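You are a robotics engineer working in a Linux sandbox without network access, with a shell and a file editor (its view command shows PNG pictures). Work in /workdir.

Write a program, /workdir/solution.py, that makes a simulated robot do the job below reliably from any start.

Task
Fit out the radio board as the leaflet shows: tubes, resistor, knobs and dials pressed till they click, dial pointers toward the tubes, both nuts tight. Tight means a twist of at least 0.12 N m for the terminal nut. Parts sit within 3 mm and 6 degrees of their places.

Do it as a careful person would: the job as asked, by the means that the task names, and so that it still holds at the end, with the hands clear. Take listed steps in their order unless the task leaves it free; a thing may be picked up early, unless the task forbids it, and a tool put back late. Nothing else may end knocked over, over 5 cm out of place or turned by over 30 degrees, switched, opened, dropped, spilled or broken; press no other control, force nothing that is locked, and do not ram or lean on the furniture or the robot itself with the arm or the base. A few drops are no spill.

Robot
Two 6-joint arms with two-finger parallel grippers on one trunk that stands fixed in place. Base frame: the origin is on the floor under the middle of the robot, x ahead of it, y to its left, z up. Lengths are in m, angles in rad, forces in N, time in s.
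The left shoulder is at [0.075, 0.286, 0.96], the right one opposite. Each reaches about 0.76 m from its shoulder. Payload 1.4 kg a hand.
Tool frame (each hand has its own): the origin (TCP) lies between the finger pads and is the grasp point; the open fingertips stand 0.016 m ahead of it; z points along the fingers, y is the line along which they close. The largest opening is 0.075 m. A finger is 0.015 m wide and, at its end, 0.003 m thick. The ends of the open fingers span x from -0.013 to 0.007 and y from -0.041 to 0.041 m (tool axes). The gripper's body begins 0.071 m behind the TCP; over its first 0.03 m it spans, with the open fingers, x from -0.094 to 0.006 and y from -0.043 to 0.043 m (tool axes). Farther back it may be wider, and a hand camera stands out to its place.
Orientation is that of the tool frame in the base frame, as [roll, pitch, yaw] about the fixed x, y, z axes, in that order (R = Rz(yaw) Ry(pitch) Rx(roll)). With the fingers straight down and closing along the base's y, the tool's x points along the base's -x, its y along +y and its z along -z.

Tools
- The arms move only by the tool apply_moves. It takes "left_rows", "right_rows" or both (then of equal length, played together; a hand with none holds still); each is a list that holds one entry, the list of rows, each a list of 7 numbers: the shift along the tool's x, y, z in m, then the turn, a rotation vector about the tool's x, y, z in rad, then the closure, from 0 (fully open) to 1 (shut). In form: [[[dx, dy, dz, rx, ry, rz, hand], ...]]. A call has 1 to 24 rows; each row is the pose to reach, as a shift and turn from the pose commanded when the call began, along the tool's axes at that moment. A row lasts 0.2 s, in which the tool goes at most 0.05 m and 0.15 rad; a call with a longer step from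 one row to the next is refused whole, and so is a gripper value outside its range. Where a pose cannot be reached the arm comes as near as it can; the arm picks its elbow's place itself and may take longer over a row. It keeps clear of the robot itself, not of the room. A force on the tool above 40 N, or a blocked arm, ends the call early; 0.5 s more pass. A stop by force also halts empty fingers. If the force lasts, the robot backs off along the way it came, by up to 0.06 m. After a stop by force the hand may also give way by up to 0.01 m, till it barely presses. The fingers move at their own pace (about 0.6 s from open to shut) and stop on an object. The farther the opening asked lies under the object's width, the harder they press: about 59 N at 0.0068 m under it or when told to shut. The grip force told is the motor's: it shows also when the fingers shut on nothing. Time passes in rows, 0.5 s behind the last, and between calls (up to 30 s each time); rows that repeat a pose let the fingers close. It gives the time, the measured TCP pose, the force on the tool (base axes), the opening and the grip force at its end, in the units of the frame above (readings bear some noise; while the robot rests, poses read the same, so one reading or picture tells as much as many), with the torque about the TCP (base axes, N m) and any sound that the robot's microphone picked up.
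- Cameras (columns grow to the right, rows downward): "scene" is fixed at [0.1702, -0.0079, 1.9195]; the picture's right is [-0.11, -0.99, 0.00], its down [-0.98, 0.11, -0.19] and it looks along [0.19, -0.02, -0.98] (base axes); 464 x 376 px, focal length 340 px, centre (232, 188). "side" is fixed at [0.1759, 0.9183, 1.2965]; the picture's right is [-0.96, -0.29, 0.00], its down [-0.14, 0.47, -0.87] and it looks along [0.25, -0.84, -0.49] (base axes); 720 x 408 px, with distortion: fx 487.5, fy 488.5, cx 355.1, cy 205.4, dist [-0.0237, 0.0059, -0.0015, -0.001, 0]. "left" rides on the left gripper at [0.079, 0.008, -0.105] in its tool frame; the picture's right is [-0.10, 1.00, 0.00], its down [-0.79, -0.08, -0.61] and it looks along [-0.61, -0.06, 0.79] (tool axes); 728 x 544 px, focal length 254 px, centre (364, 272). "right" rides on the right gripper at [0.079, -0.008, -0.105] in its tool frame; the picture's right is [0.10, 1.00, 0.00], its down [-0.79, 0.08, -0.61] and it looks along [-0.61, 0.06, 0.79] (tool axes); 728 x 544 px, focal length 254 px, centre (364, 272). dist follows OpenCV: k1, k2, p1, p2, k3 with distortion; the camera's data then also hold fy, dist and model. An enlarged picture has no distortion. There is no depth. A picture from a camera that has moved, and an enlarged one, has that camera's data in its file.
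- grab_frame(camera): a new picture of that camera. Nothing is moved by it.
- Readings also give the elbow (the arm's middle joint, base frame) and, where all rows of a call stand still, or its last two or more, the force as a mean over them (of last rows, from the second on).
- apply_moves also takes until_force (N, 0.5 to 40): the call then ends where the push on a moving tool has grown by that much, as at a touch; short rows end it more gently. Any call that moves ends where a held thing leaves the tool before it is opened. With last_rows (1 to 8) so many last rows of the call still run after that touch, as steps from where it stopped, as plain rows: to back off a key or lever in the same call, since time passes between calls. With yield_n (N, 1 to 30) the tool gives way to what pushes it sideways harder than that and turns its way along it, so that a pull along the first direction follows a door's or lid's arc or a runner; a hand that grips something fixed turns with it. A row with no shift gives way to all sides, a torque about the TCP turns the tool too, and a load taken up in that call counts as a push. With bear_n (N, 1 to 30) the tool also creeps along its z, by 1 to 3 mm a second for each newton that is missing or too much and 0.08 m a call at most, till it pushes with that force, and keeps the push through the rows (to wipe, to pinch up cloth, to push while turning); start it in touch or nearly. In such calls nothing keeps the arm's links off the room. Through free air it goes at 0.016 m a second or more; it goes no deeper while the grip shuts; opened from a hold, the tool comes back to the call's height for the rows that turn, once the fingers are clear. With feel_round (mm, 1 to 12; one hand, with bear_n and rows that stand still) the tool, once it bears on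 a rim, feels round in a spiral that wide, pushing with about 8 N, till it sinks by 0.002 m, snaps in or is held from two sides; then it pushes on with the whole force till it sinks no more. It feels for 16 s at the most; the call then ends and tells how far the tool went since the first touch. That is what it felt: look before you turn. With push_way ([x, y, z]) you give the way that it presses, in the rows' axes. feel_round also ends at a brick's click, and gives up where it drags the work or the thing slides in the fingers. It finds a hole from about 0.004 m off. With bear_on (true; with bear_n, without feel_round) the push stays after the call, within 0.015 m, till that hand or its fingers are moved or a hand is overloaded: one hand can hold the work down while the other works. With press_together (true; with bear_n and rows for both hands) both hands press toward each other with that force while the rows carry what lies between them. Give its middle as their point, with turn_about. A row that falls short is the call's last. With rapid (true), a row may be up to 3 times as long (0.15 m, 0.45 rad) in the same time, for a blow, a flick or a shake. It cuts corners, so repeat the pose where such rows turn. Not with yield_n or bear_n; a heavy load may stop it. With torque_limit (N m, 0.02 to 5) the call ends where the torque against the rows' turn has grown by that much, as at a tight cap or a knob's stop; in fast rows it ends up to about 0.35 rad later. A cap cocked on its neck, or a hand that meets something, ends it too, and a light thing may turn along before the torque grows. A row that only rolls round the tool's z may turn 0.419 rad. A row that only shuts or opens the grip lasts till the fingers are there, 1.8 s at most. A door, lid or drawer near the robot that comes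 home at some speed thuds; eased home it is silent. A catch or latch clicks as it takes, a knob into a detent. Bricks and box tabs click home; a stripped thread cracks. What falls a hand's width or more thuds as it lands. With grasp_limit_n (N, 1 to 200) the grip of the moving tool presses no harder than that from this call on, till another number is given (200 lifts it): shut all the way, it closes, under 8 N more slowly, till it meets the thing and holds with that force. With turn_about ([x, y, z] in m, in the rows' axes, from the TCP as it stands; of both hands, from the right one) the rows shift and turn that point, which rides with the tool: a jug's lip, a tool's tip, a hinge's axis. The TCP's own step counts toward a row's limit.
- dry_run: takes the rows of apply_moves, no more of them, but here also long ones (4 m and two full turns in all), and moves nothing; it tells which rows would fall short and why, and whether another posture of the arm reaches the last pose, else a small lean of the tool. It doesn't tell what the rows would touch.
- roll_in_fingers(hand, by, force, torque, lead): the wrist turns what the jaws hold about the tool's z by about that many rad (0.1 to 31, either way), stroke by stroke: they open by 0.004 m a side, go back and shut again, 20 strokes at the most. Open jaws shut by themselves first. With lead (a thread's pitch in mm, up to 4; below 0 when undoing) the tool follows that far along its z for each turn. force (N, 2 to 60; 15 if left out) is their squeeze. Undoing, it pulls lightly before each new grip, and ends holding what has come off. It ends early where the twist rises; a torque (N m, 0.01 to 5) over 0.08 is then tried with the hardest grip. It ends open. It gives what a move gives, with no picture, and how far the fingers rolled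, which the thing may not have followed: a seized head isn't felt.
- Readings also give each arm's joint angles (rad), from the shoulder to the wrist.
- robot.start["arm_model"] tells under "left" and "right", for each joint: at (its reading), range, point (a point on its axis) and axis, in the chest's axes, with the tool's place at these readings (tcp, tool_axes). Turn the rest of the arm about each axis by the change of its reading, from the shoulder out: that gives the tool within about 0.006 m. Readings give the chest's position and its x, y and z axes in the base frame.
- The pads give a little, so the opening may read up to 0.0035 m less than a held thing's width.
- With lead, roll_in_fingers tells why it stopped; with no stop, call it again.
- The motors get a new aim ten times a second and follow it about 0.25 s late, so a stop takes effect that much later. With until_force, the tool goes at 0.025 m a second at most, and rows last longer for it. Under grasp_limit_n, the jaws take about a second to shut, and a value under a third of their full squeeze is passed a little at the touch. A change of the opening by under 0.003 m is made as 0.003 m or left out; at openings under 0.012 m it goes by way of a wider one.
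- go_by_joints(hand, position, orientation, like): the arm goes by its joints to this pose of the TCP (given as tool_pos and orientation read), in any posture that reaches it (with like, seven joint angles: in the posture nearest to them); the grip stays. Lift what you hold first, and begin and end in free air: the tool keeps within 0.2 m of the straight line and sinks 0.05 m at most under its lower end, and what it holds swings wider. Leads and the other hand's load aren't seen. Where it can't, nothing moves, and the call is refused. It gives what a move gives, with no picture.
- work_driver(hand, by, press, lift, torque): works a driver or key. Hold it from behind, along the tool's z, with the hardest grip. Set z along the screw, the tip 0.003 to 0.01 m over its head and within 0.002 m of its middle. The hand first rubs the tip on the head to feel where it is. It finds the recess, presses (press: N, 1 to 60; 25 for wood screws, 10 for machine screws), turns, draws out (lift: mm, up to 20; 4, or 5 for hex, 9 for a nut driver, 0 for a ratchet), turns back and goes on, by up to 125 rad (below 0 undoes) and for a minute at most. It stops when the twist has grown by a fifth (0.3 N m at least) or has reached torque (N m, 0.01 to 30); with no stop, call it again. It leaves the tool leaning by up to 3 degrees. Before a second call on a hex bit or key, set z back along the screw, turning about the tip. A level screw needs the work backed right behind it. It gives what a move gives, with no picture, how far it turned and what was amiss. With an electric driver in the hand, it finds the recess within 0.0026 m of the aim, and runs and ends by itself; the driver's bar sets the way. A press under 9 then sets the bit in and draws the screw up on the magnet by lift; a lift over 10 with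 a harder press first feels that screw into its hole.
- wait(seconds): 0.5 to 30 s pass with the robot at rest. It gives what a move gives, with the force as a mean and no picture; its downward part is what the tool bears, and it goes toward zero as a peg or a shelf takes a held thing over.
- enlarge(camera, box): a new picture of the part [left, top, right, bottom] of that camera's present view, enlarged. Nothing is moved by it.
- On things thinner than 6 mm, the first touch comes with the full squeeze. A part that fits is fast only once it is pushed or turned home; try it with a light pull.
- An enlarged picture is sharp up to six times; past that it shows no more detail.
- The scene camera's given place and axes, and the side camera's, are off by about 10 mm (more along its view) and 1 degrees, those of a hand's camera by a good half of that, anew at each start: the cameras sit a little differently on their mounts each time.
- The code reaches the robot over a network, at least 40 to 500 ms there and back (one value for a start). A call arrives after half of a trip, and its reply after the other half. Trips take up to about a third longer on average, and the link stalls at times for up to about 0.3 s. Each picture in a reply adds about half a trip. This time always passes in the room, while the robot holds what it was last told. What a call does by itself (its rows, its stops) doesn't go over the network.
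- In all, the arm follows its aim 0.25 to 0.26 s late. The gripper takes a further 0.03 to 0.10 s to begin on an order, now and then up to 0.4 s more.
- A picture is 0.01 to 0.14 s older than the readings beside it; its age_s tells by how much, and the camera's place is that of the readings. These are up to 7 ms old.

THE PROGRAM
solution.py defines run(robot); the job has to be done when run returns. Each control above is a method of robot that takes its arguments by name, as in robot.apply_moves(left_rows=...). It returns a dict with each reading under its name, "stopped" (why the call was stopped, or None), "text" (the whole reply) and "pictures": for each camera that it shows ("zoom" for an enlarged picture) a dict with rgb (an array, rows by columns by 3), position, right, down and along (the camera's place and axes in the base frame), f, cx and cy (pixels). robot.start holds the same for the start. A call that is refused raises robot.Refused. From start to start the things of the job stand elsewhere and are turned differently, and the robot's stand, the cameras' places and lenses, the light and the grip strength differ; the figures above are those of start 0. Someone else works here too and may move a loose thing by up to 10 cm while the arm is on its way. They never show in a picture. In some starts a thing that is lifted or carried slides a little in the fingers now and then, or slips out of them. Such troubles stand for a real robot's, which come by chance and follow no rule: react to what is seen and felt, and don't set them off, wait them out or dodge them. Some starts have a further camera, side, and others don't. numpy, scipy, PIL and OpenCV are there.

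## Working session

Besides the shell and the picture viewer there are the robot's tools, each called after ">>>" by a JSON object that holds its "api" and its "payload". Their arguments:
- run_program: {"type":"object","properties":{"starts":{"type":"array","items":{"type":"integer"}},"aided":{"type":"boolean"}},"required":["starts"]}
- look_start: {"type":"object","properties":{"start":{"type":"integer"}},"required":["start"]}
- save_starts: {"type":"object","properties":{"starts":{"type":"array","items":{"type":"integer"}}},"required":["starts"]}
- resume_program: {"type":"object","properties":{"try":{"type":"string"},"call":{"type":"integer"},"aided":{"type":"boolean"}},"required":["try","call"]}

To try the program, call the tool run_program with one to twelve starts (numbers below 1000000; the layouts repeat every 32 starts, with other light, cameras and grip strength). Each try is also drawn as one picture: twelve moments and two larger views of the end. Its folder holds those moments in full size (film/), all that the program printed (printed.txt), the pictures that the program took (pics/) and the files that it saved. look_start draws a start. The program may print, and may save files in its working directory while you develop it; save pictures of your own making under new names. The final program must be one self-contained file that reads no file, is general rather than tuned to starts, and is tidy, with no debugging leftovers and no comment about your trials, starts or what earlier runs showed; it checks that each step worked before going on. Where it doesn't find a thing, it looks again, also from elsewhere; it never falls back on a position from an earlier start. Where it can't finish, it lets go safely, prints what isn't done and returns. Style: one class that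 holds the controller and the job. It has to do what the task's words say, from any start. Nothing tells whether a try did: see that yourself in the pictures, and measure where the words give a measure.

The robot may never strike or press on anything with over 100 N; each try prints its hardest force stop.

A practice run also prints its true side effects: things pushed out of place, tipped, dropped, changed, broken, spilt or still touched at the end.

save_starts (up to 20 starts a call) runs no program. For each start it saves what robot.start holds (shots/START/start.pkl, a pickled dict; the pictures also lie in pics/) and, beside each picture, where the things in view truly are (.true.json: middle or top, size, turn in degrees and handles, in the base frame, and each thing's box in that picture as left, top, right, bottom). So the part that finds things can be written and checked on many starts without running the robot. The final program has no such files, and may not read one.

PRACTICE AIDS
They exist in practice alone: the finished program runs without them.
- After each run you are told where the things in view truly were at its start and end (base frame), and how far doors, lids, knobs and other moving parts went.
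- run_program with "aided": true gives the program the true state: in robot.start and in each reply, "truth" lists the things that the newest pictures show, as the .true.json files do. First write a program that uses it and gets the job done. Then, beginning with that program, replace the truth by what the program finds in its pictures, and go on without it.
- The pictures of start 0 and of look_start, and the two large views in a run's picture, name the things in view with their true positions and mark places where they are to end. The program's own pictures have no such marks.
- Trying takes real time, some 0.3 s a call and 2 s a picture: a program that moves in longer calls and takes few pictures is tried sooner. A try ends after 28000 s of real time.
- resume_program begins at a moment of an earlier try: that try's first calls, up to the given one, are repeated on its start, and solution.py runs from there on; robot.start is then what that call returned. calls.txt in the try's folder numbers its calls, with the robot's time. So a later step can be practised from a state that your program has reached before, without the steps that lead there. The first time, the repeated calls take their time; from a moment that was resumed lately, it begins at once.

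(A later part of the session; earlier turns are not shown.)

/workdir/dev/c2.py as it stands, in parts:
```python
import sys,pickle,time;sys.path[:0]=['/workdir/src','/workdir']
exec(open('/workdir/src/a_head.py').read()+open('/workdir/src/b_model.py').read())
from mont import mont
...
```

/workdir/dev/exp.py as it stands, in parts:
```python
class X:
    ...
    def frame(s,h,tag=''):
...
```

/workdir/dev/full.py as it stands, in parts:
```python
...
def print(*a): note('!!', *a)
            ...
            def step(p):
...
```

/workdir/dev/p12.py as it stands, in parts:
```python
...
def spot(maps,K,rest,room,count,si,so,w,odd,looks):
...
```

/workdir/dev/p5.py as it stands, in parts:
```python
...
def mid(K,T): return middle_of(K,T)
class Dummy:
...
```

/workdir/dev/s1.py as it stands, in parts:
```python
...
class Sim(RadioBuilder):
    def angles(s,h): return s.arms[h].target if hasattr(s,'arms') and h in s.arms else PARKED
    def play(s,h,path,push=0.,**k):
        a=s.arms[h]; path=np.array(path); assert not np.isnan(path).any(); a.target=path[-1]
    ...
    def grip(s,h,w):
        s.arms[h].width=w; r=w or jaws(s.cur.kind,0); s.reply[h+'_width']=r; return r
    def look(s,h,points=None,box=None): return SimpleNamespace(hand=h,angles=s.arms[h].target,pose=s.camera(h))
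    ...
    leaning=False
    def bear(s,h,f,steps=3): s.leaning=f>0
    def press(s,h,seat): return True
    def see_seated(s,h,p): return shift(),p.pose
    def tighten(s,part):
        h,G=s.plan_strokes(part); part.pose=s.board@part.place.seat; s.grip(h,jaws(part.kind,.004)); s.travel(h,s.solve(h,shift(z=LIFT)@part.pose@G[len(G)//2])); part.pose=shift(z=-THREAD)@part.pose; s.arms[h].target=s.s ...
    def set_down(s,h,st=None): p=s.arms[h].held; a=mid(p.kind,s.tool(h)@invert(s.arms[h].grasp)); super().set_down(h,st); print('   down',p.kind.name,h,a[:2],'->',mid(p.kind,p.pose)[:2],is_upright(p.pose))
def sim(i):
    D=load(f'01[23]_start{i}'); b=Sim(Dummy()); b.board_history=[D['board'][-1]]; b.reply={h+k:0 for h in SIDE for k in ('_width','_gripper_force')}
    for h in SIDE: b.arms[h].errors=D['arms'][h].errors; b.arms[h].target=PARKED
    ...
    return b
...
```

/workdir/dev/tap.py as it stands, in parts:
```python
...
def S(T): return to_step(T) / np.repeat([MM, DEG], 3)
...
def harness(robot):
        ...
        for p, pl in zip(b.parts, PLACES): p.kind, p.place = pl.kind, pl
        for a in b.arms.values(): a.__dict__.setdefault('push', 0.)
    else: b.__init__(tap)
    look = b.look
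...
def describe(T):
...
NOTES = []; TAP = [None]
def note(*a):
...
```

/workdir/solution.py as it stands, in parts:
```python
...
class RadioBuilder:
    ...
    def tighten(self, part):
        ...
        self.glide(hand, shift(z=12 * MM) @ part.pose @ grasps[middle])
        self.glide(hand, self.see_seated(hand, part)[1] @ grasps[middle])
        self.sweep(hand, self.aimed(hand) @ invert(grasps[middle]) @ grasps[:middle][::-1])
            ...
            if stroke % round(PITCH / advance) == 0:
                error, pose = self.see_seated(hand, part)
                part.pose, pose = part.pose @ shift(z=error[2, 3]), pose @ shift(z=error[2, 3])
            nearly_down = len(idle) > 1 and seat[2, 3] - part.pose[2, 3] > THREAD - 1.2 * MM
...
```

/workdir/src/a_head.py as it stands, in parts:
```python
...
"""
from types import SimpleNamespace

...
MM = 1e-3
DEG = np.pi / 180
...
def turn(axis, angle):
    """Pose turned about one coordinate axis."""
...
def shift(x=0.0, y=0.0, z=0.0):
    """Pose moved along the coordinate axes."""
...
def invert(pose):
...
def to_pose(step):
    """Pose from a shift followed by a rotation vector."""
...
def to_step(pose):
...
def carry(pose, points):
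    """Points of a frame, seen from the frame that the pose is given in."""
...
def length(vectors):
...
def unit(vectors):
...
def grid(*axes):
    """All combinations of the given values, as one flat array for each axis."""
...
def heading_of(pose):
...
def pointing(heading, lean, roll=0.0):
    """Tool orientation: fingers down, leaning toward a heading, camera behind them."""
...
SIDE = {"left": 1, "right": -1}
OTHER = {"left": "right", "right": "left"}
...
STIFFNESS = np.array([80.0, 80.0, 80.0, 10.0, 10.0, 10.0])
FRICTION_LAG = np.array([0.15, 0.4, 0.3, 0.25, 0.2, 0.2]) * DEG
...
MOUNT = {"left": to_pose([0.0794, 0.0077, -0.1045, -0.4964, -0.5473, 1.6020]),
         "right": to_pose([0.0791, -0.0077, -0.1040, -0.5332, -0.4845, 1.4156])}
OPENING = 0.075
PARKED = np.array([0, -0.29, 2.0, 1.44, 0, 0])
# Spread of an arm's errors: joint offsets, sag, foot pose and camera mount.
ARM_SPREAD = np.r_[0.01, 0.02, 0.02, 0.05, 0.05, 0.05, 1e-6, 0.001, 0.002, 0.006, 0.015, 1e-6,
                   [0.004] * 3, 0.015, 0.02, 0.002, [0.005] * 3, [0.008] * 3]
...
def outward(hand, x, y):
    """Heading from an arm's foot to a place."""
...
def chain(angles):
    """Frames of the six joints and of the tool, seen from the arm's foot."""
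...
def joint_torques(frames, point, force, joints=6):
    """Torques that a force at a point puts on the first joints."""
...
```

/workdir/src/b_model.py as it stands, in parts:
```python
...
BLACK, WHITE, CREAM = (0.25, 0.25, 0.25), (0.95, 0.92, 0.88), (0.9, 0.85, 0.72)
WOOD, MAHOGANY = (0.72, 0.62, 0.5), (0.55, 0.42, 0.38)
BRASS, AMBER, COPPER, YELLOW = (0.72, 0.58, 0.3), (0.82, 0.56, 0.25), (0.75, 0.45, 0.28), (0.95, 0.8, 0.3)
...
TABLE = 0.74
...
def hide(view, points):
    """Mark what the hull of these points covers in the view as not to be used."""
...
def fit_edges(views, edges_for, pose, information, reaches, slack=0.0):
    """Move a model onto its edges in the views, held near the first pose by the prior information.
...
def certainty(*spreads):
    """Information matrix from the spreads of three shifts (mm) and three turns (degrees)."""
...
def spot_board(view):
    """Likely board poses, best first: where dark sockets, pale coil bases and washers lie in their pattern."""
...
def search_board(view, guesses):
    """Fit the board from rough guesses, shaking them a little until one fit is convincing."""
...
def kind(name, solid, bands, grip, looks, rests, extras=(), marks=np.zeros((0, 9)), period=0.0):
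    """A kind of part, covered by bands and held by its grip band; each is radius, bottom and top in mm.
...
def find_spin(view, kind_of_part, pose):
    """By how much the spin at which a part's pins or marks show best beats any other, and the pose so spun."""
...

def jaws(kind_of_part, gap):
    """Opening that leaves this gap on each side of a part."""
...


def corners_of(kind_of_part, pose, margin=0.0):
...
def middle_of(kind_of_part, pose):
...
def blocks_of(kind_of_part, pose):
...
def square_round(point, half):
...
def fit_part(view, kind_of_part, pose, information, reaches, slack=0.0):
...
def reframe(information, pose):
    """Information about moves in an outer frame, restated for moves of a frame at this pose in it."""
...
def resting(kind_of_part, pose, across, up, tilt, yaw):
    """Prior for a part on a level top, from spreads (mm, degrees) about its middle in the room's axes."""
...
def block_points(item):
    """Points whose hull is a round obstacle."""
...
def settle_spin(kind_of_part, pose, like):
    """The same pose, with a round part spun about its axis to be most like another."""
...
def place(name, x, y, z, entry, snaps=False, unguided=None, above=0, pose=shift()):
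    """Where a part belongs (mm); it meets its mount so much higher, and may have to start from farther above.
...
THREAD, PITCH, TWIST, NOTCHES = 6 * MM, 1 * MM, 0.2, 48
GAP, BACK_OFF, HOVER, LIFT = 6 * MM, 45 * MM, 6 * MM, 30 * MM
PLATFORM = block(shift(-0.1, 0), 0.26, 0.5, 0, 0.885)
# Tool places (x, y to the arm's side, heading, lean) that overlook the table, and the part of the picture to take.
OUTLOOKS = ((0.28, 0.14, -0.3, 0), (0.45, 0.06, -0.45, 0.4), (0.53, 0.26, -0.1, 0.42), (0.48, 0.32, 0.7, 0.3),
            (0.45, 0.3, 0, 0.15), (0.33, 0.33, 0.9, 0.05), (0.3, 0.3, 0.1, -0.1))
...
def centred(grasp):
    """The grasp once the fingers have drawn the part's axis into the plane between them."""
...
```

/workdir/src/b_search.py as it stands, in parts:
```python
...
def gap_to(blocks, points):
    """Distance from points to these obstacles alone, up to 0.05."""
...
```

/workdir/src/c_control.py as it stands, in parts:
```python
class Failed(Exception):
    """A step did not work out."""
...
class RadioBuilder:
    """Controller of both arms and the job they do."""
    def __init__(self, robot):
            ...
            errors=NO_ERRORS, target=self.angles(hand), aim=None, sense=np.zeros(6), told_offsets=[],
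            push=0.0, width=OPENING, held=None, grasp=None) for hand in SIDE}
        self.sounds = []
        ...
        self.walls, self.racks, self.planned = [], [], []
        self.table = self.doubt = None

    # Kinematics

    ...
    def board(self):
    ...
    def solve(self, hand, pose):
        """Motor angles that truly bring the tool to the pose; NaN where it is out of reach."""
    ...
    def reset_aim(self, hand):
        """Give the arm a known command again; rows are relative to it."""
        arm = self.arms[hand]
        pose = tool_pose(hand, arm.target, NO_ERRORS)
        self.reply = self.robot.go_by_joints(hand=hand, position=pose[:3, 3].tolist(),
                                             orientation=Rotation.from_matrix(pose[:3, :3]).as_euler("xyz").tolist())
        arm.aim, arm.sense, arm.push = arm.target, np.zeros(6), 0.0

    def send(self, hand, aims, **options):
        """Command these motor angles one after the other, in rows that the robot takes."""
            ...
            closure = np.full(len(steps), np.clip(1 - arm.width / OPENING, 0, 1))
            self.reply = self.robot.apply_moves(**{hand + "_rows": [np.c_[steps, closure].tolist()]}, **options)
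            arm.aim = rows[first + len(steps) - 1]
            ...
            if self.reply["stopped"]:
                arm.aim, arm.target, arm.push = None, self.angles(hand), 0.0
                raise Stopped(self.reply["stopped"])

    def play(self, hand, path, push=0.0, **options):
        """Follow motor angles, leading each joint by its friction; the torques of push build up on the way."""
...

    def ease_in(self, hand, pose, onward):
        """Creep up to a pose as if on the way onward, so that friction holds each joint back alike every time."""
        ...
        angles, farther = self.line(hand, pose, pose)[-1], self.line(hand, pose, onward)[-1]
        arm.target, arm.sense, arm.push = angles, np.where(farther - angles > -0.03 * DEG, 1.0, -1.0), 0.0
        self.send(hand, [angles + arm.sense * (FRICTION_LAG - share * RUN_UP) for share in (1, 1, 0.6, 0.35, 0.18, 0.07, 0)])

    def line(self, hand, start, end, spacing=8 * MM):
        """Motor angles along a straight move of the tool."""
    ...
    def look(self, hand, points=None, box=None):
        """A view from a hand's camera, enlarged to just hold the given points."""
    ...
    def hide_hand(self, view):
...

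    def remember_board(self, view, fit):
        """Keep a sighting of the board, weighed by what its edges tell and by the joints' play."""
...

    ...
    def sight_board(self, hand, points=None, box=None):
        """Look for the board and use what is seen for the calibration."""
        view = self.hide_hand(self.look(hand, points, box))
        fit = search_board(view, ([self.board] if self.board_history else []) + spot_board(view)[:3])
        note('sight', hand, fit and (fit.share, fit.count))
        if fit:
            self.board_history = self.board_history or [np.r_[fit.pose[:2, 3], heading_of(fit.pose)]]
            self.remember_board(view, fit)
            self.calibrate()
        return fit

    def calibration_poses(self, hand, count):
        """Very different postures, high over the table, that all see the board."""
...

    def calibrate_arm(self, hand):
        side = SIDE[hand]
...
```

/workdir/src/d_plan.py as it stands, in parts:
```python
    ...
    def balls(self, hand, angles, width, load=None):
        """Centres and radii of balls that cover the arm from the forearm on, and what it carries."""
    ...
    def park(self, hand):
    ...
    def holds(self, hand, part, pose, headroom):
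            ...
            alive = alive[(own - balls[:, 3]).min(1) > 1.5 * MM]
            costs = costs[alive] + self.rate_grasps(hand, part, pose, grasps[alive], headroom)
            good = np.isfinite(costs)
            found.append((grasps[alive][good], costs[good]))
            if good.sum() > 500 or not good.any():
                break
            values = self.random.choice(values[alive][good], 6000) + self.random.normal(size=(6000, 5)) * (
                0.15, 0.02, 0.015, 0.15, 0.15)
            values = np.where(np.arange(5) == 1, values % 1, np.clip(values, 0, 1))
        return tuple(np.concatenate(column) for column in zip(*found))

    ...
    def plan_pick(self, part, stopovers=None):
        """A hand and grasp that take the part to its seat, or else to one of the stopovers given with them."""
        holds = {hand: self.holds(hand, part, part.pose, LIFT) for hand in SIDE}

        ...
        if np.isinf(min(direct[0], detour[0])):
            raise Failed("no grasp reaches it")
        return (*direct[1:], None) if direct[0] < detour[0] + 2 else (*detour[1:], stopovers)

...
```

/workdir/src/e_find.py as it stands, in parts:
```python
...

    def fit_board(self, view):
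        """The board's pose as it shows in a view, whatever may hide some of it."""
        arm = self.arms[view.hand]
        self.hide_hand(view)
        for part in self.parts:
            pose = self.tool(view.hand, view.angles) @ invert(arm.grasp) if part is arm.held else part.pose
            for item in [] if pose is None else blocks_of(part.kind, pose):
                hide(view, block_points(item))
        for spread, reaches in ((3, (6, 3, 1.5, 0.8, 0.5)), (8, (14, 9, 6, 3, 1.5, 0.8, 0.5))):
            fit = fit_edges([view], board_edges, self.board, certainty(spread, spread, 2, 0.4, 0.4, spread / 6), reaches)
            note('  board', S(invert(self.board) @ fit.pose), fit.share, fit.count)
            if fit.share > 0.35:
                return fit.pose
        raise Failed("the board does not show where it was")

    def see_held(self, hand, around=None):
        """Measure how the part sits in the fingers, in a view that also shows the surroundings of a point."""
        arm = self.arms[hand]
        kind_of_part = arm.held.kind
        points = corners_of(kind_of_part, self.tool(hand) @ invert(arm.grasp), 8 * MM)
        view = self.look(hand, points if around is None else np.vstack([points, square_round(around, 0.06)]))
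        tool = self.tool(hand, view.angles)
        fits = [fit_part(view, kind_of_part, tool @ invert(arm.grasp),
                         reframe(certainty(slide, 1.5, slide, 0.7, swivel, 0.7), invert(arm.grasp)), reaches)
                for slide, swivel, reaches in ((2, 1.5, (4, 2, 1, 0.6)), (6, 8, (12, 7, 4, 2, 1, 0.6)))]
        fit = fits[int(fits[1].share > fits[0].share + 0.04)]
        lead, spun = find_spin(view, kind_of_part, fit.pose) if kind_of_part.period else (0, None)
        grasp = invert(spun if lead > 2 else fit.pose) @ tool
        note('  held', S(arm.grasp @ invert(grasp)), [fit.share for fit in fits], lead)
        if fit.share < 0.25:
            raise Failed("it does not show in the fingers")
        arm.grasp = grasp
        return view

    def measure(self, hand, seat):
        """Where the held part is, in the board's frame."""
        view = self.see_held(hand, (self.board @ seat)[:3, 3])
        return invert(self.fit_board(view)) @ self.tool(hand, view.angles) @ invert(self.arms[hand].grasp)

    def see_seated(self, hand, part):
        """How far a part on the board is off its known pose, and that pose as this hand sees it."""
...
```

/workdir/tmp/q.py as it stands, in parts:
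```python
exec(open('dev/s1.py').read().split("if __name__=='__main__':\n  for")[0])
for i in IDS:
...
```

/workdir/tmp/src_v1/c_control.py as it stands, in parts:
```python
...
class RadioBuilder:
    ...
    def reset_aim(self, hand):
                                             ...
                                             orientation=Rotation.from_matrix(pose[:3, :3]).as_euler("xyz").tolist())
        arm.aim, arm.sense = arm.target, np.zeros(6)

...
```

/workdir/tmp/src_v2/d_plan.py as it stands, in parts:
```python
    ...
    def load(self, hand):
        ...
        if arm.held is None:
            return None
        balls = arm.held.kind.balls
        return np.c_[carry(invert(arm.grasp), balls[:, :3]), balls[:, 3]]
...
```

```bash
cd /workdir; mkdir -p tmp/src_v3; cp src/* tmp/src_v3/; python - <<'E'
import re
def sub(f,a,b,cnt=1):
    s=open(f).read(); assert s.count(a)>=1,(f,a); open(f,'w').write(s.replace(a,b) if cnt==0 else s.replace(a,b,cnt))
c='src/c_control.py'
sub(c,"push=0.0, width=OPENING, held=None, grasp=None)","force=FREE, width=OPENING, held=None, grasp=None, first_grasp=None)")
sub(c,"        self.table = self.doubt = None\n","        self.table = self.doubt = None\n        self.board_lost = False\n")
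sub(c,"arm.aim, arm.sense, arm.push = arm.target, np.zeros(6), 0.0","arm.aim, arm.sense = arm.target, np.zeros(6)")
sub(c,"arm.aim, arm.target, arm.push = None, self.angles(hand), 0.0","arm.aim, arm.target, arm.force = None, self.angles(hand), FREE")
s=open(c).read()
a=s.index("    def play("); b=s.index("    def ease_in(")
s=s[:a]+'''    def play(self, hand, path, force=FREE):
        """Follow motor angles, leading each joint by its friction and by what it gives under a growing push."""
        arm, aims = self.arms[hand], []
        if arm.aim is None:
            self.reset_aim(hand)
        point = np.r_[middle_of(arm.held.kind, invert(arm.grasp)) if arm.held else FINGERTIP, 1]
        for target, push in zip(path, np.linspace(arm.force, force, len(path) + 1)[1:]):
            arm.sense = np.clip(arm.sense + (target - arm.target) / (0.1 * DEG), -1, 1)
            arm.target, frames = target, chain(target)
            give = joint_torques(frames, (frames[-1] @ point)[:3], push) / STIFFNESS
            aims.append(target + FRICTION_LAG * arm.sense + give)
        arm.force = force
        self.send(hand, aims)

'''+s[b:]
s=s.replace("def send(self, hand, aims, **options):","def send(self, hand, aims):").replace(".tolist()]}, **options)",".tolist()]})")
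s=s.replace("""        arm = self.arms[hand]
        if arm.aim is None:
            self.reset_aim(hand)
        rows = [arm.aim]""","""        arm = self.arms[hand]
        rows = [arm.aim]""")
s=s.replace("""        arm.target, arm.sense, arm.push = angles, np.where(farther - angles > -0.03 * DEG, 1.0, -1.0), 0.0
""","""        arm.target, arm.sense, arm.force = angles, np.where(farther - angles > -0.03 * DEG, 1.0, -1.0), FREE
""")
s=s.replace("""        fit = search_board(view, ([self.board] if self.board_history else []) + spot_board(view)[:3])
""","""        fit = search_board(view, ([self.board] if self.board_history else []) + spot_board(view)[:3])
""")
a=s.index("    def calibrate_arm(")
s=s[:a]+'''    def overlook_board(self, hand):
        """Look for the board from high above until it shows."""
        side = SIDE[hand]
        for x, y, heading in ((0.36, 0.08, -0.2), (0.3, 0.0, -0.3), (0.38, 0.14, -0.6), (0.3, 0.16, 0.0)):
            self.play(hand, [self.solve(hand, shift(x, y * side, 0.98) @ pointing(heading * side, 0.12))])
            if self.sight_board(hand, box=(80, 0, 648, 424)):
                return
        raise Failed("the board is not to be seen")

    def calibrate_arm(self, hand):
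        self.overlook_board(hand)
        for angles in self.calibration_poses(hand, 6):
            self.play(hand, [angles])
            self.sight_board(hand, carry(self.board, np.array(grid((-0.17, 0.17), (-0.09, 0.09), (0,))).T))
        self.play(hand, [PARKED])
'''
s=s.replace("""        if fit:
            self.board_history = self.board_history or [np.r_[fit.pose[:2, 3], heading_of(fit.pose)]]
""","""        if fit:
            if self.board_lost:
                self.move_board(fit.pose)
""")
s=s.replace("self.board_lost = False\n","self.board_lost = True\n")
s=s.replace('''    def remember_board(''','''    def move_board(self, pose):
        """Take the board to lie at this pose from now on, with the parts that sit on it."""
        seated = [(part, invert(self.board) @ part.pose) for part in self.parts if part.seated and part.pose is not None]
        self.board_history.append(np.r_[pose[:2, 3], heading_of(pose)])
        self.board_lost = False
        for part, seat in seated:
            part.pose = self.board @ seat

    def remember_board(''')
open(c,'w').write(s)

a='src/a_head.py'
sub(a,"OPENING = 0.075\n","OPENING = 0.075\nFINGERTIP = (0, 0, 11 * MM)\nFREE = (0, 0, 0)\n")

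m='src/b_model.py'
sub(m,"WOOD, MAHOGANY = (0.72, 0.62, 0.5), (0.55, 0.42, 0.38)","MAHOGANY = (0.55, 0.42, 0.38)")
sub(m,'''def jaws(''','''def to_touches(kind_of_part, pose, headings, leans, rolls):
    """Tool poses that lay a flat side of the shut fingertips on a part's far edge, and the way that side faces."""
    tools = pointing(headings, leans, rolls)
    across = np.c_[np.cos(rolls), -np.sin(rolls), 0 * rolls]
    facing = (tools[:, :3, :3] @ unit(across + abs(across[:, 1:2]) * (0, 0, 0.19))[..., None])[..., 0]
    radius, height = np.repeat(kind_of_part.solid.nodes, 36, 0).T
    angle = np.arange(len(radius)) * 10 * DEG
    surface = carry(pose, np.c_[radius * np.cos(angle), radius * np.sin(angle), height])
    depth = facing @ surface.T
    weights = np.exp((depth.min(1, keepdims=True) - depth) / (0.2 * MM))
    spots = (tools[:, :3, :3] @ (across * (6 * MM, 4 * MM, 0) + FINGERTIP)[..., None])[..., 0]
    tools[:, :3, 3] = weights @ surface / weights.sum(1, keepdims=True) - spots
    return tools, facing


def jaws(''')
sub(m,"GAP, BACK_OFF, HOVER, LIFT = 6 * MM, 45 * MM, 6 * MM, 30 * MM\n","""GAP, BACK_OFF, HOVER, LIFT = 6 * MM, 45 * MM, 6 * MM, 30 * MM
# Pushes that follow each other until a part clicks; those from the sides free one that jams.
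PUSHES = ((0, 0, -13), (0, 0, -19), (0, 0, -25), (4, 0, -25), (0, 4, -25), (-4, 0, -25), (0, -4, -25), (0, 0, -31))
""")

e='src/e_find.py'
s=open(e).read()
a=s.index("    def fit_board(")
s=s[:a]+'''    def fit_board(self, view):
        """The board's pose as it shows in a view, whatever may hide some of it."""
        arm, clear = self.arms[view.hand], view.clear.copy()
        self.hide_hand(view)
        for part in self.parts:
            pose = self.tool(view.hand, view.angles) @ invert(arm.grasp) if part is arm.held else part.pose
            for item in [] if pose is None else blocks_of(part.kind, pose):
                hide(view, block_points(item))
        for spread, reaches in ((3, (6, 3, 1.5, 0.8, 0.5)), (8, (14, 9, 6, 3, 1.5, 0.8, 0.5))):
            fit = fit_edges([view], board_edges, self.board, certainty(spread, spread, 2, 0.4, 0.4, spread / 6), reaches)
            note('  board', S(invert(self.board) @ fit.pose), fit.share, fit.count)
            if fit.share > 0.35:
                view.clear = clear
                if length((fit.pose - self.board)[:2, 3]) > 7 * MM:
                    self.move_board(fit.pose)
                return fit.pose
        self.board_lost = True
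        raise Failed("the board does not show where it was")

    def see_held(self, hand, around=None):
        """Measure how the part sits in the fingers, in a view that also shows the surroundings of a point."""
        arm = self.arms[hand]
        kind_of_part = arm.held.kind
        points = corners_of(kind_of_part, self.tool(hand) @ invert(arm.grasp), 8 * MM)
        view = self.look(hand, points if around is None else np.vstack([points, square_round(around, 0.06)]))
        tool, taken = self.tool(hand, view.angles), invert(arm.first_grasp)
        steady, slid = (fit_part(view, kind_of_part, tool @ taken,
                                 reframe(certainty(slide, 1.5, slide, 0.7, swivel, 0.7), taken), reaches, 0.3 * MM)
                        for slide, swivel, reaches in ((1.5, 0.6, (4, 2, 1, 0.6)), (6, 8, (12, 7, 4, 2, 1, 0.6))))
        fit = slid if slid.share > steady.share + 0.06 else steady
        lead, spun = find_spin(view, kind_of_part, fit.pose) if kind_of_part.period else (0, None)
        pose = spun if lead > 2 else fit.pose
        note('  held', S(arm.first_grasp @ invert(tool) @ pose), (steady.share, slid.share), lead)
        if fit.share < 0.33:
            raise Failed("it does not show in the fingers")
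        arm.grasp = invert(pose) @ tool
        arm.first_grasp = arm.grasp if fit is slid else invert(pose) @ fit.pose @ arm.first_grasp
        return view

    def measure(self, hand, seat):
        """Where the held part is, in the board's frame."""
        view = self.see_held(hand, (self.board @ seat)[:3, 3])
        return invert(self.fit_board(view)) @ self.tool(hand, view.angles) @ invert(self.arms[hand].grasp)

    def see_seated(self, part, hand=None):
        """How far a part on the board is off its known pose, and that pose, as this hand or a fresh view shows it."""
        points = np.vstack([square_round(part.pose[:3, 3], 0.06), corners_of(part.kind, part.pose, 5 * MM)])
        view = self.hide_hand(self.look(hand, points)) if hand else self.view_of(points, 45 * DEG, (0.16, 0.4), [])
        seat = invert(self.board) @ part.pose
        expected = self.fit_board(view) @ seat
        # The mount holds it from the sides, which settles what one view leaves open.
        fit = fit_part(view, part.kind, expected, resting(part.kind, expected, 1, 3, 1.5, 3), (6, 3, 1.5, 1), 0.2 * MM)
        note('seated', S(invert(expected) @ fit.pose), fit.share)
        return invert(expected) @ fit.pose if fit.share > 0.3 else None, expected
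'''
open(e,'w').write(s)
E
cat > src/f_handle.py <<'E'

    # Handling

    def aimed(self, hand):
        return self.tool(hand, self.arms[hand].target)

    def grip(self, hand, width):
        arm = self.arms[hand]
        arm.width = width
        self.play(hand, [arm.target], arm.force)
        return self.reply[hand + "_width"]

    def glide(self, hand, pose, spacing=8 * MM, force=FREE):
        """Move the tool straight to a pose."""
        self.play(hand, self.line(hand, self.aimed(hand), pose, spacing), force)

    def bear(self, hand, force, steps=3):
        """Push with a force, by aiming as far off as the soft joints give."""
        self.play(hand, [self.arms[hand].target] * steps, force)

    def close_in(self, hand, part, grasp):
        """Bring the tool by sight to a pose in a resting part's frame."""
        self.travel(hand, self.solve(hand, part.pose @ grasp @ shift(z=-BACK_OFF)))
        for back in (BACK_OFF / 3, 0, 0, 0):
            view = self.hide_hand(self.look(hand, corners_of(part.kind, part.pose, 8 * MM)))
            fit = self.refit(view, part.kind, part.pose)
            note('  see', S(invert(part.pose) @ fit.pose), fit.share)
            if fit.share < 0.33 or length(fit.pose[:3, 3] - part.pose[:3, 3]) > 12 * MM:
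                raise Failed("it is no longer where it was")
            part.pose = fit.pose
            tool, goal = self.tool(hand, view.angles), part.pose @ grasp @ shift(z=-back)
            miss = (invert(tool) @ goal)[:3, 3]
            if length(miss * (1, 0.6, 1)) < 1.5 * MM:
                break
            self.glide(hand, shift(*(goal - tool)[:3, 3] * 0.7) @ self.aimed(hand) if length(miss) < 6 * MM else goal)
        note(' near', miss * 1e3)

    def drag(self, part):
        """Draw a part that no grasp reaches toward open ground, under the shut fingertips."""
        hand, touch, way = self.plan_drag(part)
        self.grip(hand, 0)
        self.close_in(hand, part, touch)
        self.bear(hand, (0, 0, -2.5), 5)
        part.pose = shift(*way) @ part.pose
        self.glide(hand, shift(*way) @ self.aimed(hand), 4 * MM, (0, 0, -2.5))
        self.bear(hand, FREE)
        self.glide(hand, shift(z=LIFT) @ self.aimed(hand))

    def take(self, hand, part, grasp):
        """Close in on a part and grip it."""
        arm = self.arms[hand]
        self.grip(hand, jaws(part.kind, GAP))
        self.close_in(hand, part, grasp)
        width = self.grip(hand, 0)
        note('gripped', width * 1e3)
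        if not -5 * MM < width - jaws(part.kind, 0) < 2 * MM:
            self.grip(hand, jaws(part.kind, GAP))
            raise Failed("the fingers did not close on it properly")
        arm.grasp = arm.first_grasp = centred(invert(part.pose) @ self.tool(hand))
        arm.held, part.pose = part, None

    def pick(self, hand, part, grasp):
        """Take a part, lift it and see how it sits in the fingers."""
        self.take(hand, part, grasp)
        self.glide(hand, shift(z=LIFT) @ self.aimed(hand))
        self.see_held(hand)

    def let_go(self, hand, pose):
        """Leave the held part at this pose."""
        arm = self.arms[hand]
        self.bear(hand, FREE, 2)
        part, arm.held = arm.held, None
        part.pose, part.last_seen = pose, middle_of(part.kind, pose)
        self.grip(hand, jaws(part.kind, GAP))
        self.glide(hand, self.aimed(hand) @ shift(z=-BACK_OFF))

    def set_down(self, hand, stopovers=None):
        """Put the held part on the bare table, where it can be taken up well again."""
        arm = self.arms[hand]
        pose = self.destination(hand, *(stopovers or self.stopovers(arm.held)), LIFT)
        if pose is None:
            raise Failed("there is no room to put it down")
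        self.travel(hand, self.solve(hand, shift(z=LIFT) @ pose @ arm.grasp))
        self.see_held(hand)
        self.glide(hand, shift(z=5 * MM) @ pose @ arm.grasp)
        self.glide(hand, shift(z=-1.5 * MM) @ pose @ arm.grasp, 2 * MM)
        self.let_go(hand, pose)

    def align(self, hand, seat, play):
        """Bring the held part by sight to a pose on the board."""
        arm, goal = self.arms[hand], self.aimed(hand)
        for gain in (1, 0.7, 0.5, 0.5, 0.5, 0.5):
            self.ease_in(hand, goal, shift(z=-HOVER) @ goal)
            seen = self.measure(hand, seat)
            miss = to_step(invert(seen) @ settle_spin(arm.held.kind, seat, seen))
            note(' align', (seen - seat)[:3, 3] * 1e3, miss[3:] / DEG)
            if length(miss[:3]) > 25 * MM or length(miss[3:]) > 25 * DEG:
                raise Failed("it has shifted in the fingers")
            if length((seen - seat)[:3, 3] * (1, 1, 0.2)) < play and length(miss[3:] * (1, 1, 0.7)) < 1.5 * DEG:
                break
            goal = goal @ invert(arm.grasp) @ to_pose(gain * miss) @ arm.grasp
        return seen

    def enter(self, hand, spot, seat):
        """Lower the held part into its mount; where it lands beside it, lift it and correct the aim."""
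        self.travel(hand, self.solve(hand, self.board @ shift(z=spot.headroom) @ seat @ self.arms[hand].grasp))
        if spot.headroom > spot.entry + 20 * MM:
            self.align(hand, shift(z=spot.headroom) @ seat, 2.5 * MM)
        self.glide(hand, shift(z=spot.entry + HOVER - spot.headroom) @ self.aimed(hand))
        offset = np.zeros(2)
        for attempt in range(7):
            seen = self.align(hand, shift(*offset, spot.entry + HOVER) @ seat, 1 * MM)
            top = self.aimed(hand)
            self.glide(hand, shift(z=spot.lowered - (seen - seat)[2, 3]) @ top, 2 * MM)
            if spot.guided:
                self.bear(hand, (0, 0, -4), 4)
            miss = (self.measure(hand, seat) - seat)[:3, 3]
            note(' probe', miss * 1e3, self.reply[hand + '_wrist_force'], self.sounds[-2:])
            if spot.guided and spot.entry - miss[2] > max(2.5 * MM, 0.32 * spot.entry) and length(miss[:2]) < 4 * MM:
                return self.glide(hand, shift(z=-spot.lowered) @ self.aimed(hand), force=(0, 0, -4))
            if not spot.guided and miss[2] < spot.lowered + 4 * MM and length(miss[:2]) < 1.5 * MM:
                return None
            self.glide(hand, top)
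            offset = np.clip(offset - 0.6 * miss[:2] + self.random.normal(size=2) * 0.25 * MM * attempt, -3 * MM, 3 * MM)
        raise Failed("it does not go into its place")

    def press(self, hand):
        """Push the held part harder and harder; tells whether it clicked."""
        for force in PUSHES:
            if "snap" not in str(self.sounds):
                with suppress(Stopped):
                    self.bear(hand, force)
                note(' press', force, self.sounds[-1], self.reply[hand + '_wrist_force'], self.reply['stopped'] and 'stop')
        return "snap" in str(self.sounds)

    def press_home(self, hand, part, seat):
        """Press the held part until it clicks. Where no click is heard, a light pull tells whether it is fast."""
        height = 0.0
        if not self.press(hand):
            self.bear(hand, FREE)
            height = (self.measure(hand, seat) - seat)[2, 3]
            self.glide(hand, shift(z=height + 8 * MM) @ self.aimed(hand), 3 * MM)
            part.seated = (self.measure(hand, seat) - seat)[2, 3] < height + 3 * MM
            note(' pull', height * 1e3, part.seated)
            if not part.seated:
                raise Failed("it does not click")
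            self.glide(hand, shift(z=-8 * MM) @ self.aimed(hand))
        self.let_go(hand, self.board @ shift(z=height) @ seat)
        if height > 1.5 * MM:
            raise Failed("it sticks short of its place")

    def insert(self, hand, part, pose):
        """Put the held part in its place, let go of it and make sure that it is there."""
        seat = invert(self.board) @ pose
        self.sounds = []
        self.enter(hand, part.place, seat)
        if part.place.snaps:
            part.seated = True
            return self.press_home(hand, part, seat)
        self.let_go(hand, self.board @ seat)
        for witness in (hand, None):
            error, _ = self.see_seated(part, witness)
            if error is not None and length(error[:3, 3]) < 3 * MM and length(to_step(error)[3:]) < 5 * DEG:
                part.seated = True
                return None
        part.pose = part.pose if error is None else part.pose @ error
        raise Failed("it does not sit right")

    def press_again(self, part):
        """Take a part that sticks in its mount anew, and press it home."""
        options = [(cost, hand, grasp) for hand in SIDE for grasp, cost in zip(*self.holds(hand, part, part.pose, LIFT))]
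        if not options:
            raise Failed("no grasp reaches it")
        _, hand, grasp = min(options, key=first_of)
        seat = invert(self.board) @ part.pose
        seat[2, 3] = part.place.seat[2, 3]
        self.sounds = []
        self.take(hand, part, grasp)
        self.press_home(hand, part, seat)

E
sed -n '/    # Tightening/,$p' tmp/src_v3/f_handle.py >> src/f_handle.py
python - <<'E'
def sub(f,a,b,cnt=1):
    s=open(f).read(); assert s.count(a)>=1,(f,a); open(f,'w').write(s.replace(a,b) if cnt==0 else s.replace(a,b,cnt))
f='/workdir/src/f_handle.py'
sub(f,"self.see_seated(hand, part)[1]","self.see_seated(part, hand)[1]")
sub(f,"""                error, pose = self.see_seated(hand, part)
""","""                error, pose = self.see_seated(part, hand)
                if error is None:
                    raise Failed("it does not show on its post")
""")
sub('/workdir/src/a_head.py',"from types import","from contextlib import suppress\nfrom types import")
d='/workdir/src/d_plan.py'
sub(d,"""            costs = costs[alive] + self.rate_grasps(hand, part, pose, grasps[alive], headroom)
""","""            end_on = np.clip((unit((grasps[alive] @ MOUNT[hand])[:, :3, 3])[:, 2] - 0.9) / 0.07, 0, 1)
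            costs = costs[alive] + 1.5 * end_on + self.rate_grasps(hand, part, pose, grasps[alive], headroom)
""")
sub(d,"""            if good.sum() > 500 or not good.any():
                break
            values = self.random.choice(values[alive][good], 6000) + self.random.normal(size=(6000, 5)) * (
                0.15, 0.02, 0.015, 0.15, 0.15)
            values = np.where(np.arange(5) == 1, values % 1, np.clip(values, 0, 1))
""","""            if good.sum() > 500 or not len(alive):
                break
            values = self.random.choice(values[alive][good | ~good.any()], 6000) + self.random.normal(size=(6000, 5)) * (
                0.15, 0.02, 0.015, 0.15, 0.15)
            values = np.where(np.arange(5) == 1, values % 1, np.clip(values, 0, 1))
""")
sub(d,'''        """A hand and grasp that take the part to its seat, or else to one of the stopovers given with them."""''','''        """A hand and grasp that take the part to its seat, or else to one of the stopovers given with them; or None."""''')
sub(d,"""            raise Failed("no grasp reaches it")
""","""            return None
""")
s=open(d).read()
s+='''
    def plan_drag(self, part):
        """A hand, its pose just over the part's far edge and the way to draw the part, in the part's frame and the room's."""
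        draw, count, options = self.random.uniform, 6000, []
        kind_of_part, middle = part.kind, middle_of(part.kind, part.pose)
        for hand, side in SIDE.items():
            headings = outward(hand, *middle[:2]) + 2.2 * draw(-1, 1, count) ** 3
            tools, facing = to_touches(kind_of_part, part.pose, headings, draw(0.5, 1.25, count),
                                       self.random.choice((-np.pi / 2, 0, np.pi / 2), count))
            tools = shift(*(-2 * MM * facing).T) @ tools
            ways = (turn(Z, headings + draw(-0.6, 0.6, count)) @ (-1, 0, 0, 0))[:, :3] * draw(0.025, 0.1, count)[:, None]
            # A steep side hooks the part well, but would tip a tall one.
            costs = (40 * length((middle + ways)[:, :2] - (0.42, 0.28 * side)) - 3 * (facing * unit(ways)).sum(1)
                     * (1 if middle[2] - TABLE < kind_of_part.radius * 1.2 else 0))
            things, obstacles = self.things(part), self.obstacles(hand, without=part)
            for stage in [shift(*(share * ways).T) for share in (0, 0.3, 0.65, 1)]:
                alive = np.isfinite(costs)
                room = gap_to(things, carry(stage[alive] @ part.pose, kind_of_part.balls[:, :3])) - kind_of_part.balls[:, 3]
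                now = gap_to(things, carry(part.pose, kind_of_part.balls[:, :3])) - kind_of_part.balls[:, 3]
                costs[alive] += np.where(room.min(1) > min(now.min() - 1 * MM, 4 * MM), 0, np.inf)
                costs[alive] += 0.4 * self.rate_poses(hand, stage[alive] @ tools[alive], obstacles, 0)
            for stage in (tools @ shift(z=-BACK_OFF), shift(*(ways + (0, 0, LIFT)).T) @ tools):
                alive = np.isfinite(costs)
                costs[alive] += 0.1 * self.rate_poses(hand, stage[alive], obstacles, 0)
            options.append((costs.min(), hand, invert(part.pose) @ tools[costs.argmin()], ways[costs.argmin()]))
        cost, *plan = min(options, key=first_of)
        note('drag', cost, plan[0], describe(part.pose @ plan[1]), plan[2] * 1e3)
        if np.isinf(cost):
            raise Failed("it is out of reach")
        return plan
'''
open(d,'w').write(s)
E
cat > src/g_job.py <<'E'

    # The job

    def withdraw(self, hand):
        """Draw a hand out of whatever it was at. What may be fast on the board is let go, never lifted."""
        arm = self.arms[hand]
        if arm.held and self.reply[hand + "_width"] < arm.held.kind.grip[0]:
            arm.held.last_seen, arm.held.seated = middle_of(arm.held.kind, self.tool(hand) @ invert(arm.grasp)), False
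            arm.held = None
        if arm.held and arm.held.seated:
            self.let_go(hand, self.tool(hand) @ invert(arm.grasp))
        if self.clearances(hand, arm.target, self.obstacles(hand)).min() < 8 * MM:
            if not arm.held and self.reply[hand + "_gripper_force"] > 3 and self.reply[hand + "_width"] > 3 * MM:
                self.grip(hand, min(self.reply[hand + "_width"] + 2 * GAP, OPENING))
            ways = [shift(z=LIFT) @ self.aimed(hand), self.aimed(hand) @ shift(z=-LIFT)][::1 if arm.held else -1]
            for pose in [way for way in ways if not np.isnan(self.solve(hand, way)).any()][:1]:
                self.glide(hand, pose)

    def recover(self):
        """After a mishap: draw the hands back, find the board if it is lost and put down what is still held."""
        for hand in SIDE:
            self.withdraw(hand)
        if self.board_lost:
            hand = "right" if self.arms["left"].held else "left"
            for each in (OTHER[hand], hand):
                self.park(each)
            try:
                self.overlook_board(hand)
            finally:
                self.play(hand, [PARKED])
        for hand, arm in self.arms.items():
            if arm.held:
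                self.set_down(hand)

    def persist(self, step, part):
        """Repeat a step until it tells that it is done or one trouble keeps coming back; tells whether it got there."""
        troubles, troubled = [], False
        for _ in range(14):
            try:
                if troubled:
                    self.recover()
                    troubled = False
                if step(part):
                    return True
            except (Failed, self.robot.Refused) as trouble:
                print(f"{part.kind.name}: {trouble}")
                troubles, troubled = troubles + [str(trouble)], True
                if troubles.count(troubles[-1]) > 3:
                    break
        return False

    def fetch(self, part, stopovers=None):
        """Pick a part up, drawing it nearer first if need be; gives the hand and the stopovers, if it needs one."""
        for _ in range(4):
            self.locate(part)
            plan = self.plan_pick(part, stopovers)
            if plan:
                hand, grasp, stopovers = plan
                note('grasp', hand, describe(part.pose @ grasp))
                self.pick(hand, part, grasp)
                return hand, stopovers
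            self.drag(part)
        raise Failed("no grasp reaches it")

    def keep_reachable(self, part):
        """Move a part to the open table if those fitted before it would shut it in."""
        before = self.parts[:[other is part for other in self.parts].index(True)]
        if part.pose is None or not before or length((invert(self.board) @ part.pose)[:2, 3] / (0.36, 0.27)) > 1:
            return True
        poses = [other.pose for other in before]
        for other in before:
            other.pose = self.board @ other.place.seat
        shut_in = all(self.holds(hand, part, part.pose, LIFT)[1].min(initial=np.inf) > 4.5 for hand in SIDE)
        self.planned = [item for other in before for item in blocks_of(other.kind, other.pose)]
        for other, pose in zip(before, poses):
            other.pose = pose
        stopovers = self.stopovers(part) if shut_in else None
        self.planned = []
        if shut_in:
            note('shut in', part.kind.name)
            self.set_down(*self.fetch(part, stopovers))
        return True

    def fit(self, part):
        """Take a part to its place, or to a stopover if no single grasp does; tells whether it is fitted."""
        if not part.seated:
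            hand, stopovers = self.fetch(part)
            seat = (self.board @ part.place.seat)[None]
            pose = None if stopovers else self.destination(hand, seat, 0, part.place.headroom)
            if pose is None:
                self.set_down(hand, stopovers)
                return False
            note('insert', describe(pose @ self.arms[hand].grasp))
            self.insert(hand, part, pose)
        elif part.place.snaps:
            self.press_again(part)
        if part.kind.name == "nut":
            self.tighten(part)
        return True

    def build(self):
        try:
            self.take_stock()
            for part in self.parts:
                if not self.persist(self.keep_reachable, part):
                    self.recover()
            for part in self.parts:
                note('==', part.kind.name)
                part.done = self.persist(self.fit, part)
                if not part.done:
                    break
        except (Failed, self.robot.Refused) as trouble:
            print(f"Cannot go on: {trouble}")
        self.finish()
        missing = [part.kind.name for part in self.parts if not part.done]
        print("Not done: " + ", ".join(missing) if missing else "The radio is fitted out.")

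    def finish(self):
        """Let go of everything and draw both arms back."""
        for _ in range(3):
            try:
                self.recover()
                for hand in SIDE:
                    self.park(hand)
                return
            except (Failed, self.robot.Refused) as trouble:
                print(f"Drawing back: {trouble}")


def run(robot):
    RadioBuilder(robot).build()
E
grep -n "push" src/*.py | grep -v '"""\|#'; cat dev/lib.py | head -8
```

```text
src/c_control.py:88:        for target, push in zip(path, np.linspace(arm.force, force, len(path) + 1)[1:]):
src/c_control.py:91:            give = joint_torques(frames, (frames[-1] @ point)[:3], push) / STIFFNESS
import sys,glob,pickle,time,json,os
sys.path[:0]=['/workdir']
_src=''.join(open(_f).read() for _f in sorted(glob.glob('/workdir/src/[a-y]_*.py')))
_p=f'/workdir/tmp/all_{os.getpid()%7}.py'; open(_p,'w').write(_src)
exec(compile(_src,_p,'exec'))
exec(open('/workdir/dev/tap.py').read())
from mont import mont
def load(run):
```

```bash
cd /workdir; python - <<'E'
def sub(f,a,b,cnt=1):
    s=open(f).read(); assert s.count(a)>=1,(f,a); open(f,'w').write(s.replace(a,b) if cnt==0 else s.replace(a,b,cnt))
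sub('src/g_job.py',"""        if arm.held and self.reply[hand + "_width"] < arm.held.kind.grip[0]:
            arm.held.last_seen, arm.held.seated = middle_of(arm.held.kind, self.tool(hand) @ invert(arm.grasp)), False
            arm.held = None
        if arm.held and arm.held.seated:
            self.let_go(hand, self.tool(hand) @ invert(arm.grasp))
""","""        if arm.held and arm.held.seated:
            self.let_go(hand, self.tool(hand) @ invert(arm.grasp))
        if arm.held and self.reply[hand + "_width"] < arm.held.kind.grip[0]:
            arm.held.last_seen, arm.held = middle_of(arm.held.kind, self.tool(hand) @ invert(arm.grasp)), None
""")
f='dev/s1.py'
sub(f,"def play(s,h,path,push=0.,**k):","def play(s,h,path,force=FREE):")
sub(f,"s.leaning=f>0","s.leaning=f[2]<0")
sub(f,"def press(s,h,seat): return True","def press(s,h): return True")
sub(f,"def see_seated(s,h,p)","def see_seated(s,p,h=None)")
sub(f,"r=w or jaws(s.cur.kind,0)","r=w or jaws(s.cur.kind,0)")
sub(f,"    def set_down(","    def drag(s,p): a=mid(p.kind,p.pose); super().drag(p); print('   drag',p.kind.name,a[:2],'->',mid(p.kind,p.pose)[:2],[n for n in NOTES if n.startswith('drag')][-1])\n    def set_down(")
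sub(f,"b=Sim(Dummy()); ","b=Sim(Dummy()); b.board_lost=False; ")
sub(f,"print('   strokes',h,len(G),describe(part.pose@G[len(G)//2]))","len(G)<14 and print('   strokes',h,len(G),describe(part.pose@G[len(G)//2]))")
sub('dev/tap.py',"        for a in b.arms.values(): a.__dict__.setdefault('push', 0.)\n","")
E
export OMP_NUM_THREADS=1 OPENBLAS_NUM_THREADS=1; (timeout 560 python dev/s1.py 1 2 3 4 5 7 8 9 > tmp/o1.txt 2>&1 &  timeout 560 python dev/s1.py 10 11 12 13 14 16 19 0 > tmp/o2.txt 2>&1; wait); cat tmp/o1.txt tmp/o2.txt | cut -c1-170
```

```text
START 1 [ 0.48 -0.02 -1.61]
   down silvered tube left [0.65 0.07] -> [0.34 0.45] False
   down silvered tube left [0.71 0.35] -> [0.34 0.45] False
silvered tube: there is no free way
silvered tube: there is no free way
silvered tube: there is no free way
silvered tube: there is no free way
   FAILED 3 silvered tube [0.34 0.27] None
   down amber tube left [0.35 0.35] -> [0.35 0.18] False
   drag dial [ 0.74 -0.48] -> [ 0.7  -0.42] drag 12.42 right lean 60 to -35 cam 0 tilt -60 [-34.7 56.4 0.0]
   down dial right [ 0.7  -0.42] -> [ 0.55 -0.44] True
   time 37
START 2 [ 0.46 -0.06 -1.58]
   drag silvered tube [0.73 0.23] -> [0.69 0.24] drag 9.66 left lean 55 to -12 cam 0 tilt 55 [-48.0 10.2 0.0]
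   down silvered tube left [0.69 0.24] -> [ 0.6 -0.1] False
   down silvered tube left [0.72 0.42] -> [0.38 0.28] False
   down amber tube left [0.49 0.45] -> [0.35 0.29] False
   time 29
START 3 [ 0.39  0.02 -1.56]
   down silvered tube left [0.3  0.47] -> [0.57 0.41] False
silvered tube: it is out of reach
   drag silvered tube [0.2  0.31] -> [0.21 0.36] drag 7.89 left lean 29 to -90 cam 29 tilt 0 [17.9 49.0 0.0]
   drag silvered tube [0.21 0.36] -> [0.23 0.43] drag 8.75 left lean 31 to -72 cam 31 tilt -0 [12.2 70.7 0.0]
   down amber tube left [0.56 0.17] -> [0.31 0.48] False
   time 27
START 4 [ 0.46  0.05 -1.39]
   down silvered tube left [0.65 0.11] -> [0.62 0.11] False
   down silvered tube left [0.61 0.12] -> [ 0.35 -0.14] False
   down silvered tube left [0.67 0.29] -> [0.61 0.07] False
   down silvered tube right [0.61 0.07] -> [ 0.35 -0.18] True
   down amber tube left [0.69 0.39] -> [0.35 0.41] False
   down red coil right [ 0.52 -0.21] -> [ 0.34 -0.12] True
   drag nut [ 0.79 -0.28] -> [ 0.76 -0.27] drag 13.73 right lean 60 to -16 cam 0 tilt 60 [-39.2 10.8 0.0]
   drag nut [ 0.76 -0.27] -> [ 0.66 -0.26] drag 8.29 right lean 48 to 6 cam 0 tilt -48 [-98.6 10.6 0.0]
   down dial right [ 0.39 -0.43] -> [ 0.5  -0.19] True
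   time 27
START 5 [ 0.31 -0.05  1.7 ]
   down silvered tube left [0.33 0.38] -> [0.34 0.28] False
   down silvered tube left [0.64 0.34] -> [0.45 0.03] False
   down resistor right [ 0.32 -0.31] -> [0.47 0.11] False
   time 22
START 7 [ 0.39 -0.03 -1.58]
   down silvered tube left [0.32 0.29] -> [0.32 0.46] False
   down amber tube left [0.2  0.03] -> [0.54 0.43] False
   down dial right [ 0.7  -0.34] -> [ 0.57 -0.36] True
   time 24
START 8 [ 0.5   0.05 -1.56]
   down silvered tube left [0.67 0.23] -> [0.44 0.4 ] False
   drag silvered tube [0.78 0.45] -> [0.69 0.42] drag 11.61 left lean 63 to 27 cam 0 tilt -63 [-88.0 -33.6 0.0]
   down silvered tube left [0.69 0.42] -> [ 0.36 -0.23] False
   down amber tube left [0.32 0.21] -> [ 0.36 -0.14] False
   time 25
START 9 [ 0.44 -0.05 -1.58]
   down amber tube left [0.59 0.02] -> [0.49 0.47] False
   down silvered tube left [0.69 0.41] -> [0.3  0.16] False
   time 18
START 10 [ 0.48 -0.04 -1.63]
   down silvered tube left [0.34 0.23] -> [0.35 0.18] False
   drag amber tube [0.76 0.39] -> [0.68 0.36] drag 9.77 left lean 56 to 10 cam 0 tilt -56 [-79.4 -30.0 0.0]
   down amber tube left [0.68 0.36] -> [0.43 0.36] False
   time 26
START 11 [ 0.36 -0.03  1.57]
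   drag resistor [ 0.21 -0.19] -> [ 0.26 -0.25] drag 6.11 right lean 47 to 157 cam 0 tilt -47 [45.0 -58.6 0.0]
   drag resistor [ 0.26 -0.25] -> [ 0.33 -0.27] drag 2.17 right lean 34 to 139 cam 0 tilt 34 [74.2 -21.3 0.0]
   down resistor right [ 0.33 -0.27] -> [ 0.34 -0.45] False
   down amber tube left [0.66 0.3 ] -> [0.3  0.48] False
   down red coil right [ 0.51 -0.26] -> [ 0.54 -0.05] False
   down red coil right [ 0.54 -0.05] -> [ 0.54 -0.02] False
   down red coil right [ 0.54 -0.02] -> [ 0.52 -0.25] False
   down red coil right [ 0.52 -0.25] -> [ 0.54 -0.02] False
   FAILED 6 red coil [ 0.54 -0.02] [-0.34  0.94  0.  ]
   time 34
START 12 [ 0.48 -0.06 -1.58]
   down silvered tube right [0.66 0.01] -> [ 0.4  -0.36] False
   down silvered tube left [0.35 0.27] -> [0.35 0.39] False
   drag amber tube [0.77 0.39] -> [0.68 0.36] drag 9.67 left lean 56 to 7 cam 0 tilt -56 [-95.5 -29.2 0.0]
   down amber tube left [0.68 0.36] -> [0.44 0.29] False
   drag knob [ 0.79 -0.35] -> [ 0.71 -0.34] drag 11.29 right lean 59 to -16 cam 0 tilt 59 [-87.9 14.7 0.0]
   time 28
START 13 [ 0.54  0.03 -1.54]
   down silvered tube left [0.7  0.15] -> [0.4  0.11] False
   drag silvered tube [0.79 0.39] -> [0.73 0.33] drag 11.93 left lean 61 to 17 cam 0 tilt -61 [-60.1 -59.7 0.0]
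   down silvered tube left [0.73 0.33] -> [0.4  0.46] False
   down silvered tube left [0.48 0.52] -> [0.4  0.23] False
   down amber tube left [0.5  0.27] -> [0.4  0.46] False
   drag resistor [ 0.58 -0.36] -> [ 0.49 -0.33] drag 1.42 right lean 36 to -7 cam 36 tilt -0 [-92.0 34.6 0.0]
   drag nut [ 0.76 -0.4 ] -> [ 0.72 -0.38] drag 12.50 right lean 51 to -32 cam 0 tilt 51 [-47.2 20.8 0.0]
   down nut right [ 0.72 -0.38] -> [0.4  0.23] True
nut: it is out of reach
nut: it is out of reach
nut: it is out of reach
nut: it is out of reach
   FAILED 12 nut [ 0.43 -0.46] [ 0. -0.  1.]
   time 31
START 14 [ 0.53  0.07 -1.54]
   down silvered tube left [0.73 0.33] -> [0.46 0.4 ] False
   down silvered tube left [0.61 0.58] -> [0.37 0.02] False
   down silvered tube left [0.3  0.34] -> [0.35 0.16] False
   down amber tube left [0.39 0.37] -> [0.4  0.36] False
   drag can [0.79 0.44] -> [0.7 0.4] drag 12.29 left lean 69 to 24 cam 0 tilt -69 [-90.0 -43.4 0.0]
   down dial right [ 0.73 -0.36] -> [ 0.44 -0.27] True
   time 25
START 16 [ 0.31  0.01 -1.6 ]
   down silvered tube left [0.53 0.2 ] -> [0.61 0.16] False
nut: there is no free way
   down nut right [ 0.36 -0.44] -> [ 0.55 -0.  ] True
   strokes left 12 lean 34 to -84 cam 34 tilt 0
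   down nut right [ 0.27 -0.43] -> [0.49 0.02] True
   strokes left 12 lean 6 to -129 cam -6 tilt 0
   drag knob [ 0.37 -0.49] -> [ 0.37 -0.4 ] drag 3.46 right lean 34 to -91 cam 0 tilt -34 [0.4 91.4 0.0]
   time 26
START 19 [ 0.49 -0.02 -1.61]
   down silvered tube left [0.47 0.49] -> [0.45 0.45] False
   down amber tube left [0.7 0.3] -> [0.36 0.28] False
   drag nut [ 0.78 -0.4 ] -> [ 0.69 -0.37] drag 10.43 right lean 52 to -11 cam 0 tilt 52 [-90.0 25.3 0.0]
   down dial right [ 0.42 -0.48] -> [ 0.43 -0.29] True
   time 26
START 0 [ 0.43 -0.05 -1.57]
   down silvered tube left [0.29 0.22] -> [0.32 0.18] False
   down silvered tube left [0.26 0.03] -> [0.39 0.44] False
   down dial right [ 0.41 -0.51] -> [ 0.49 -0.44] True
   time 22
```

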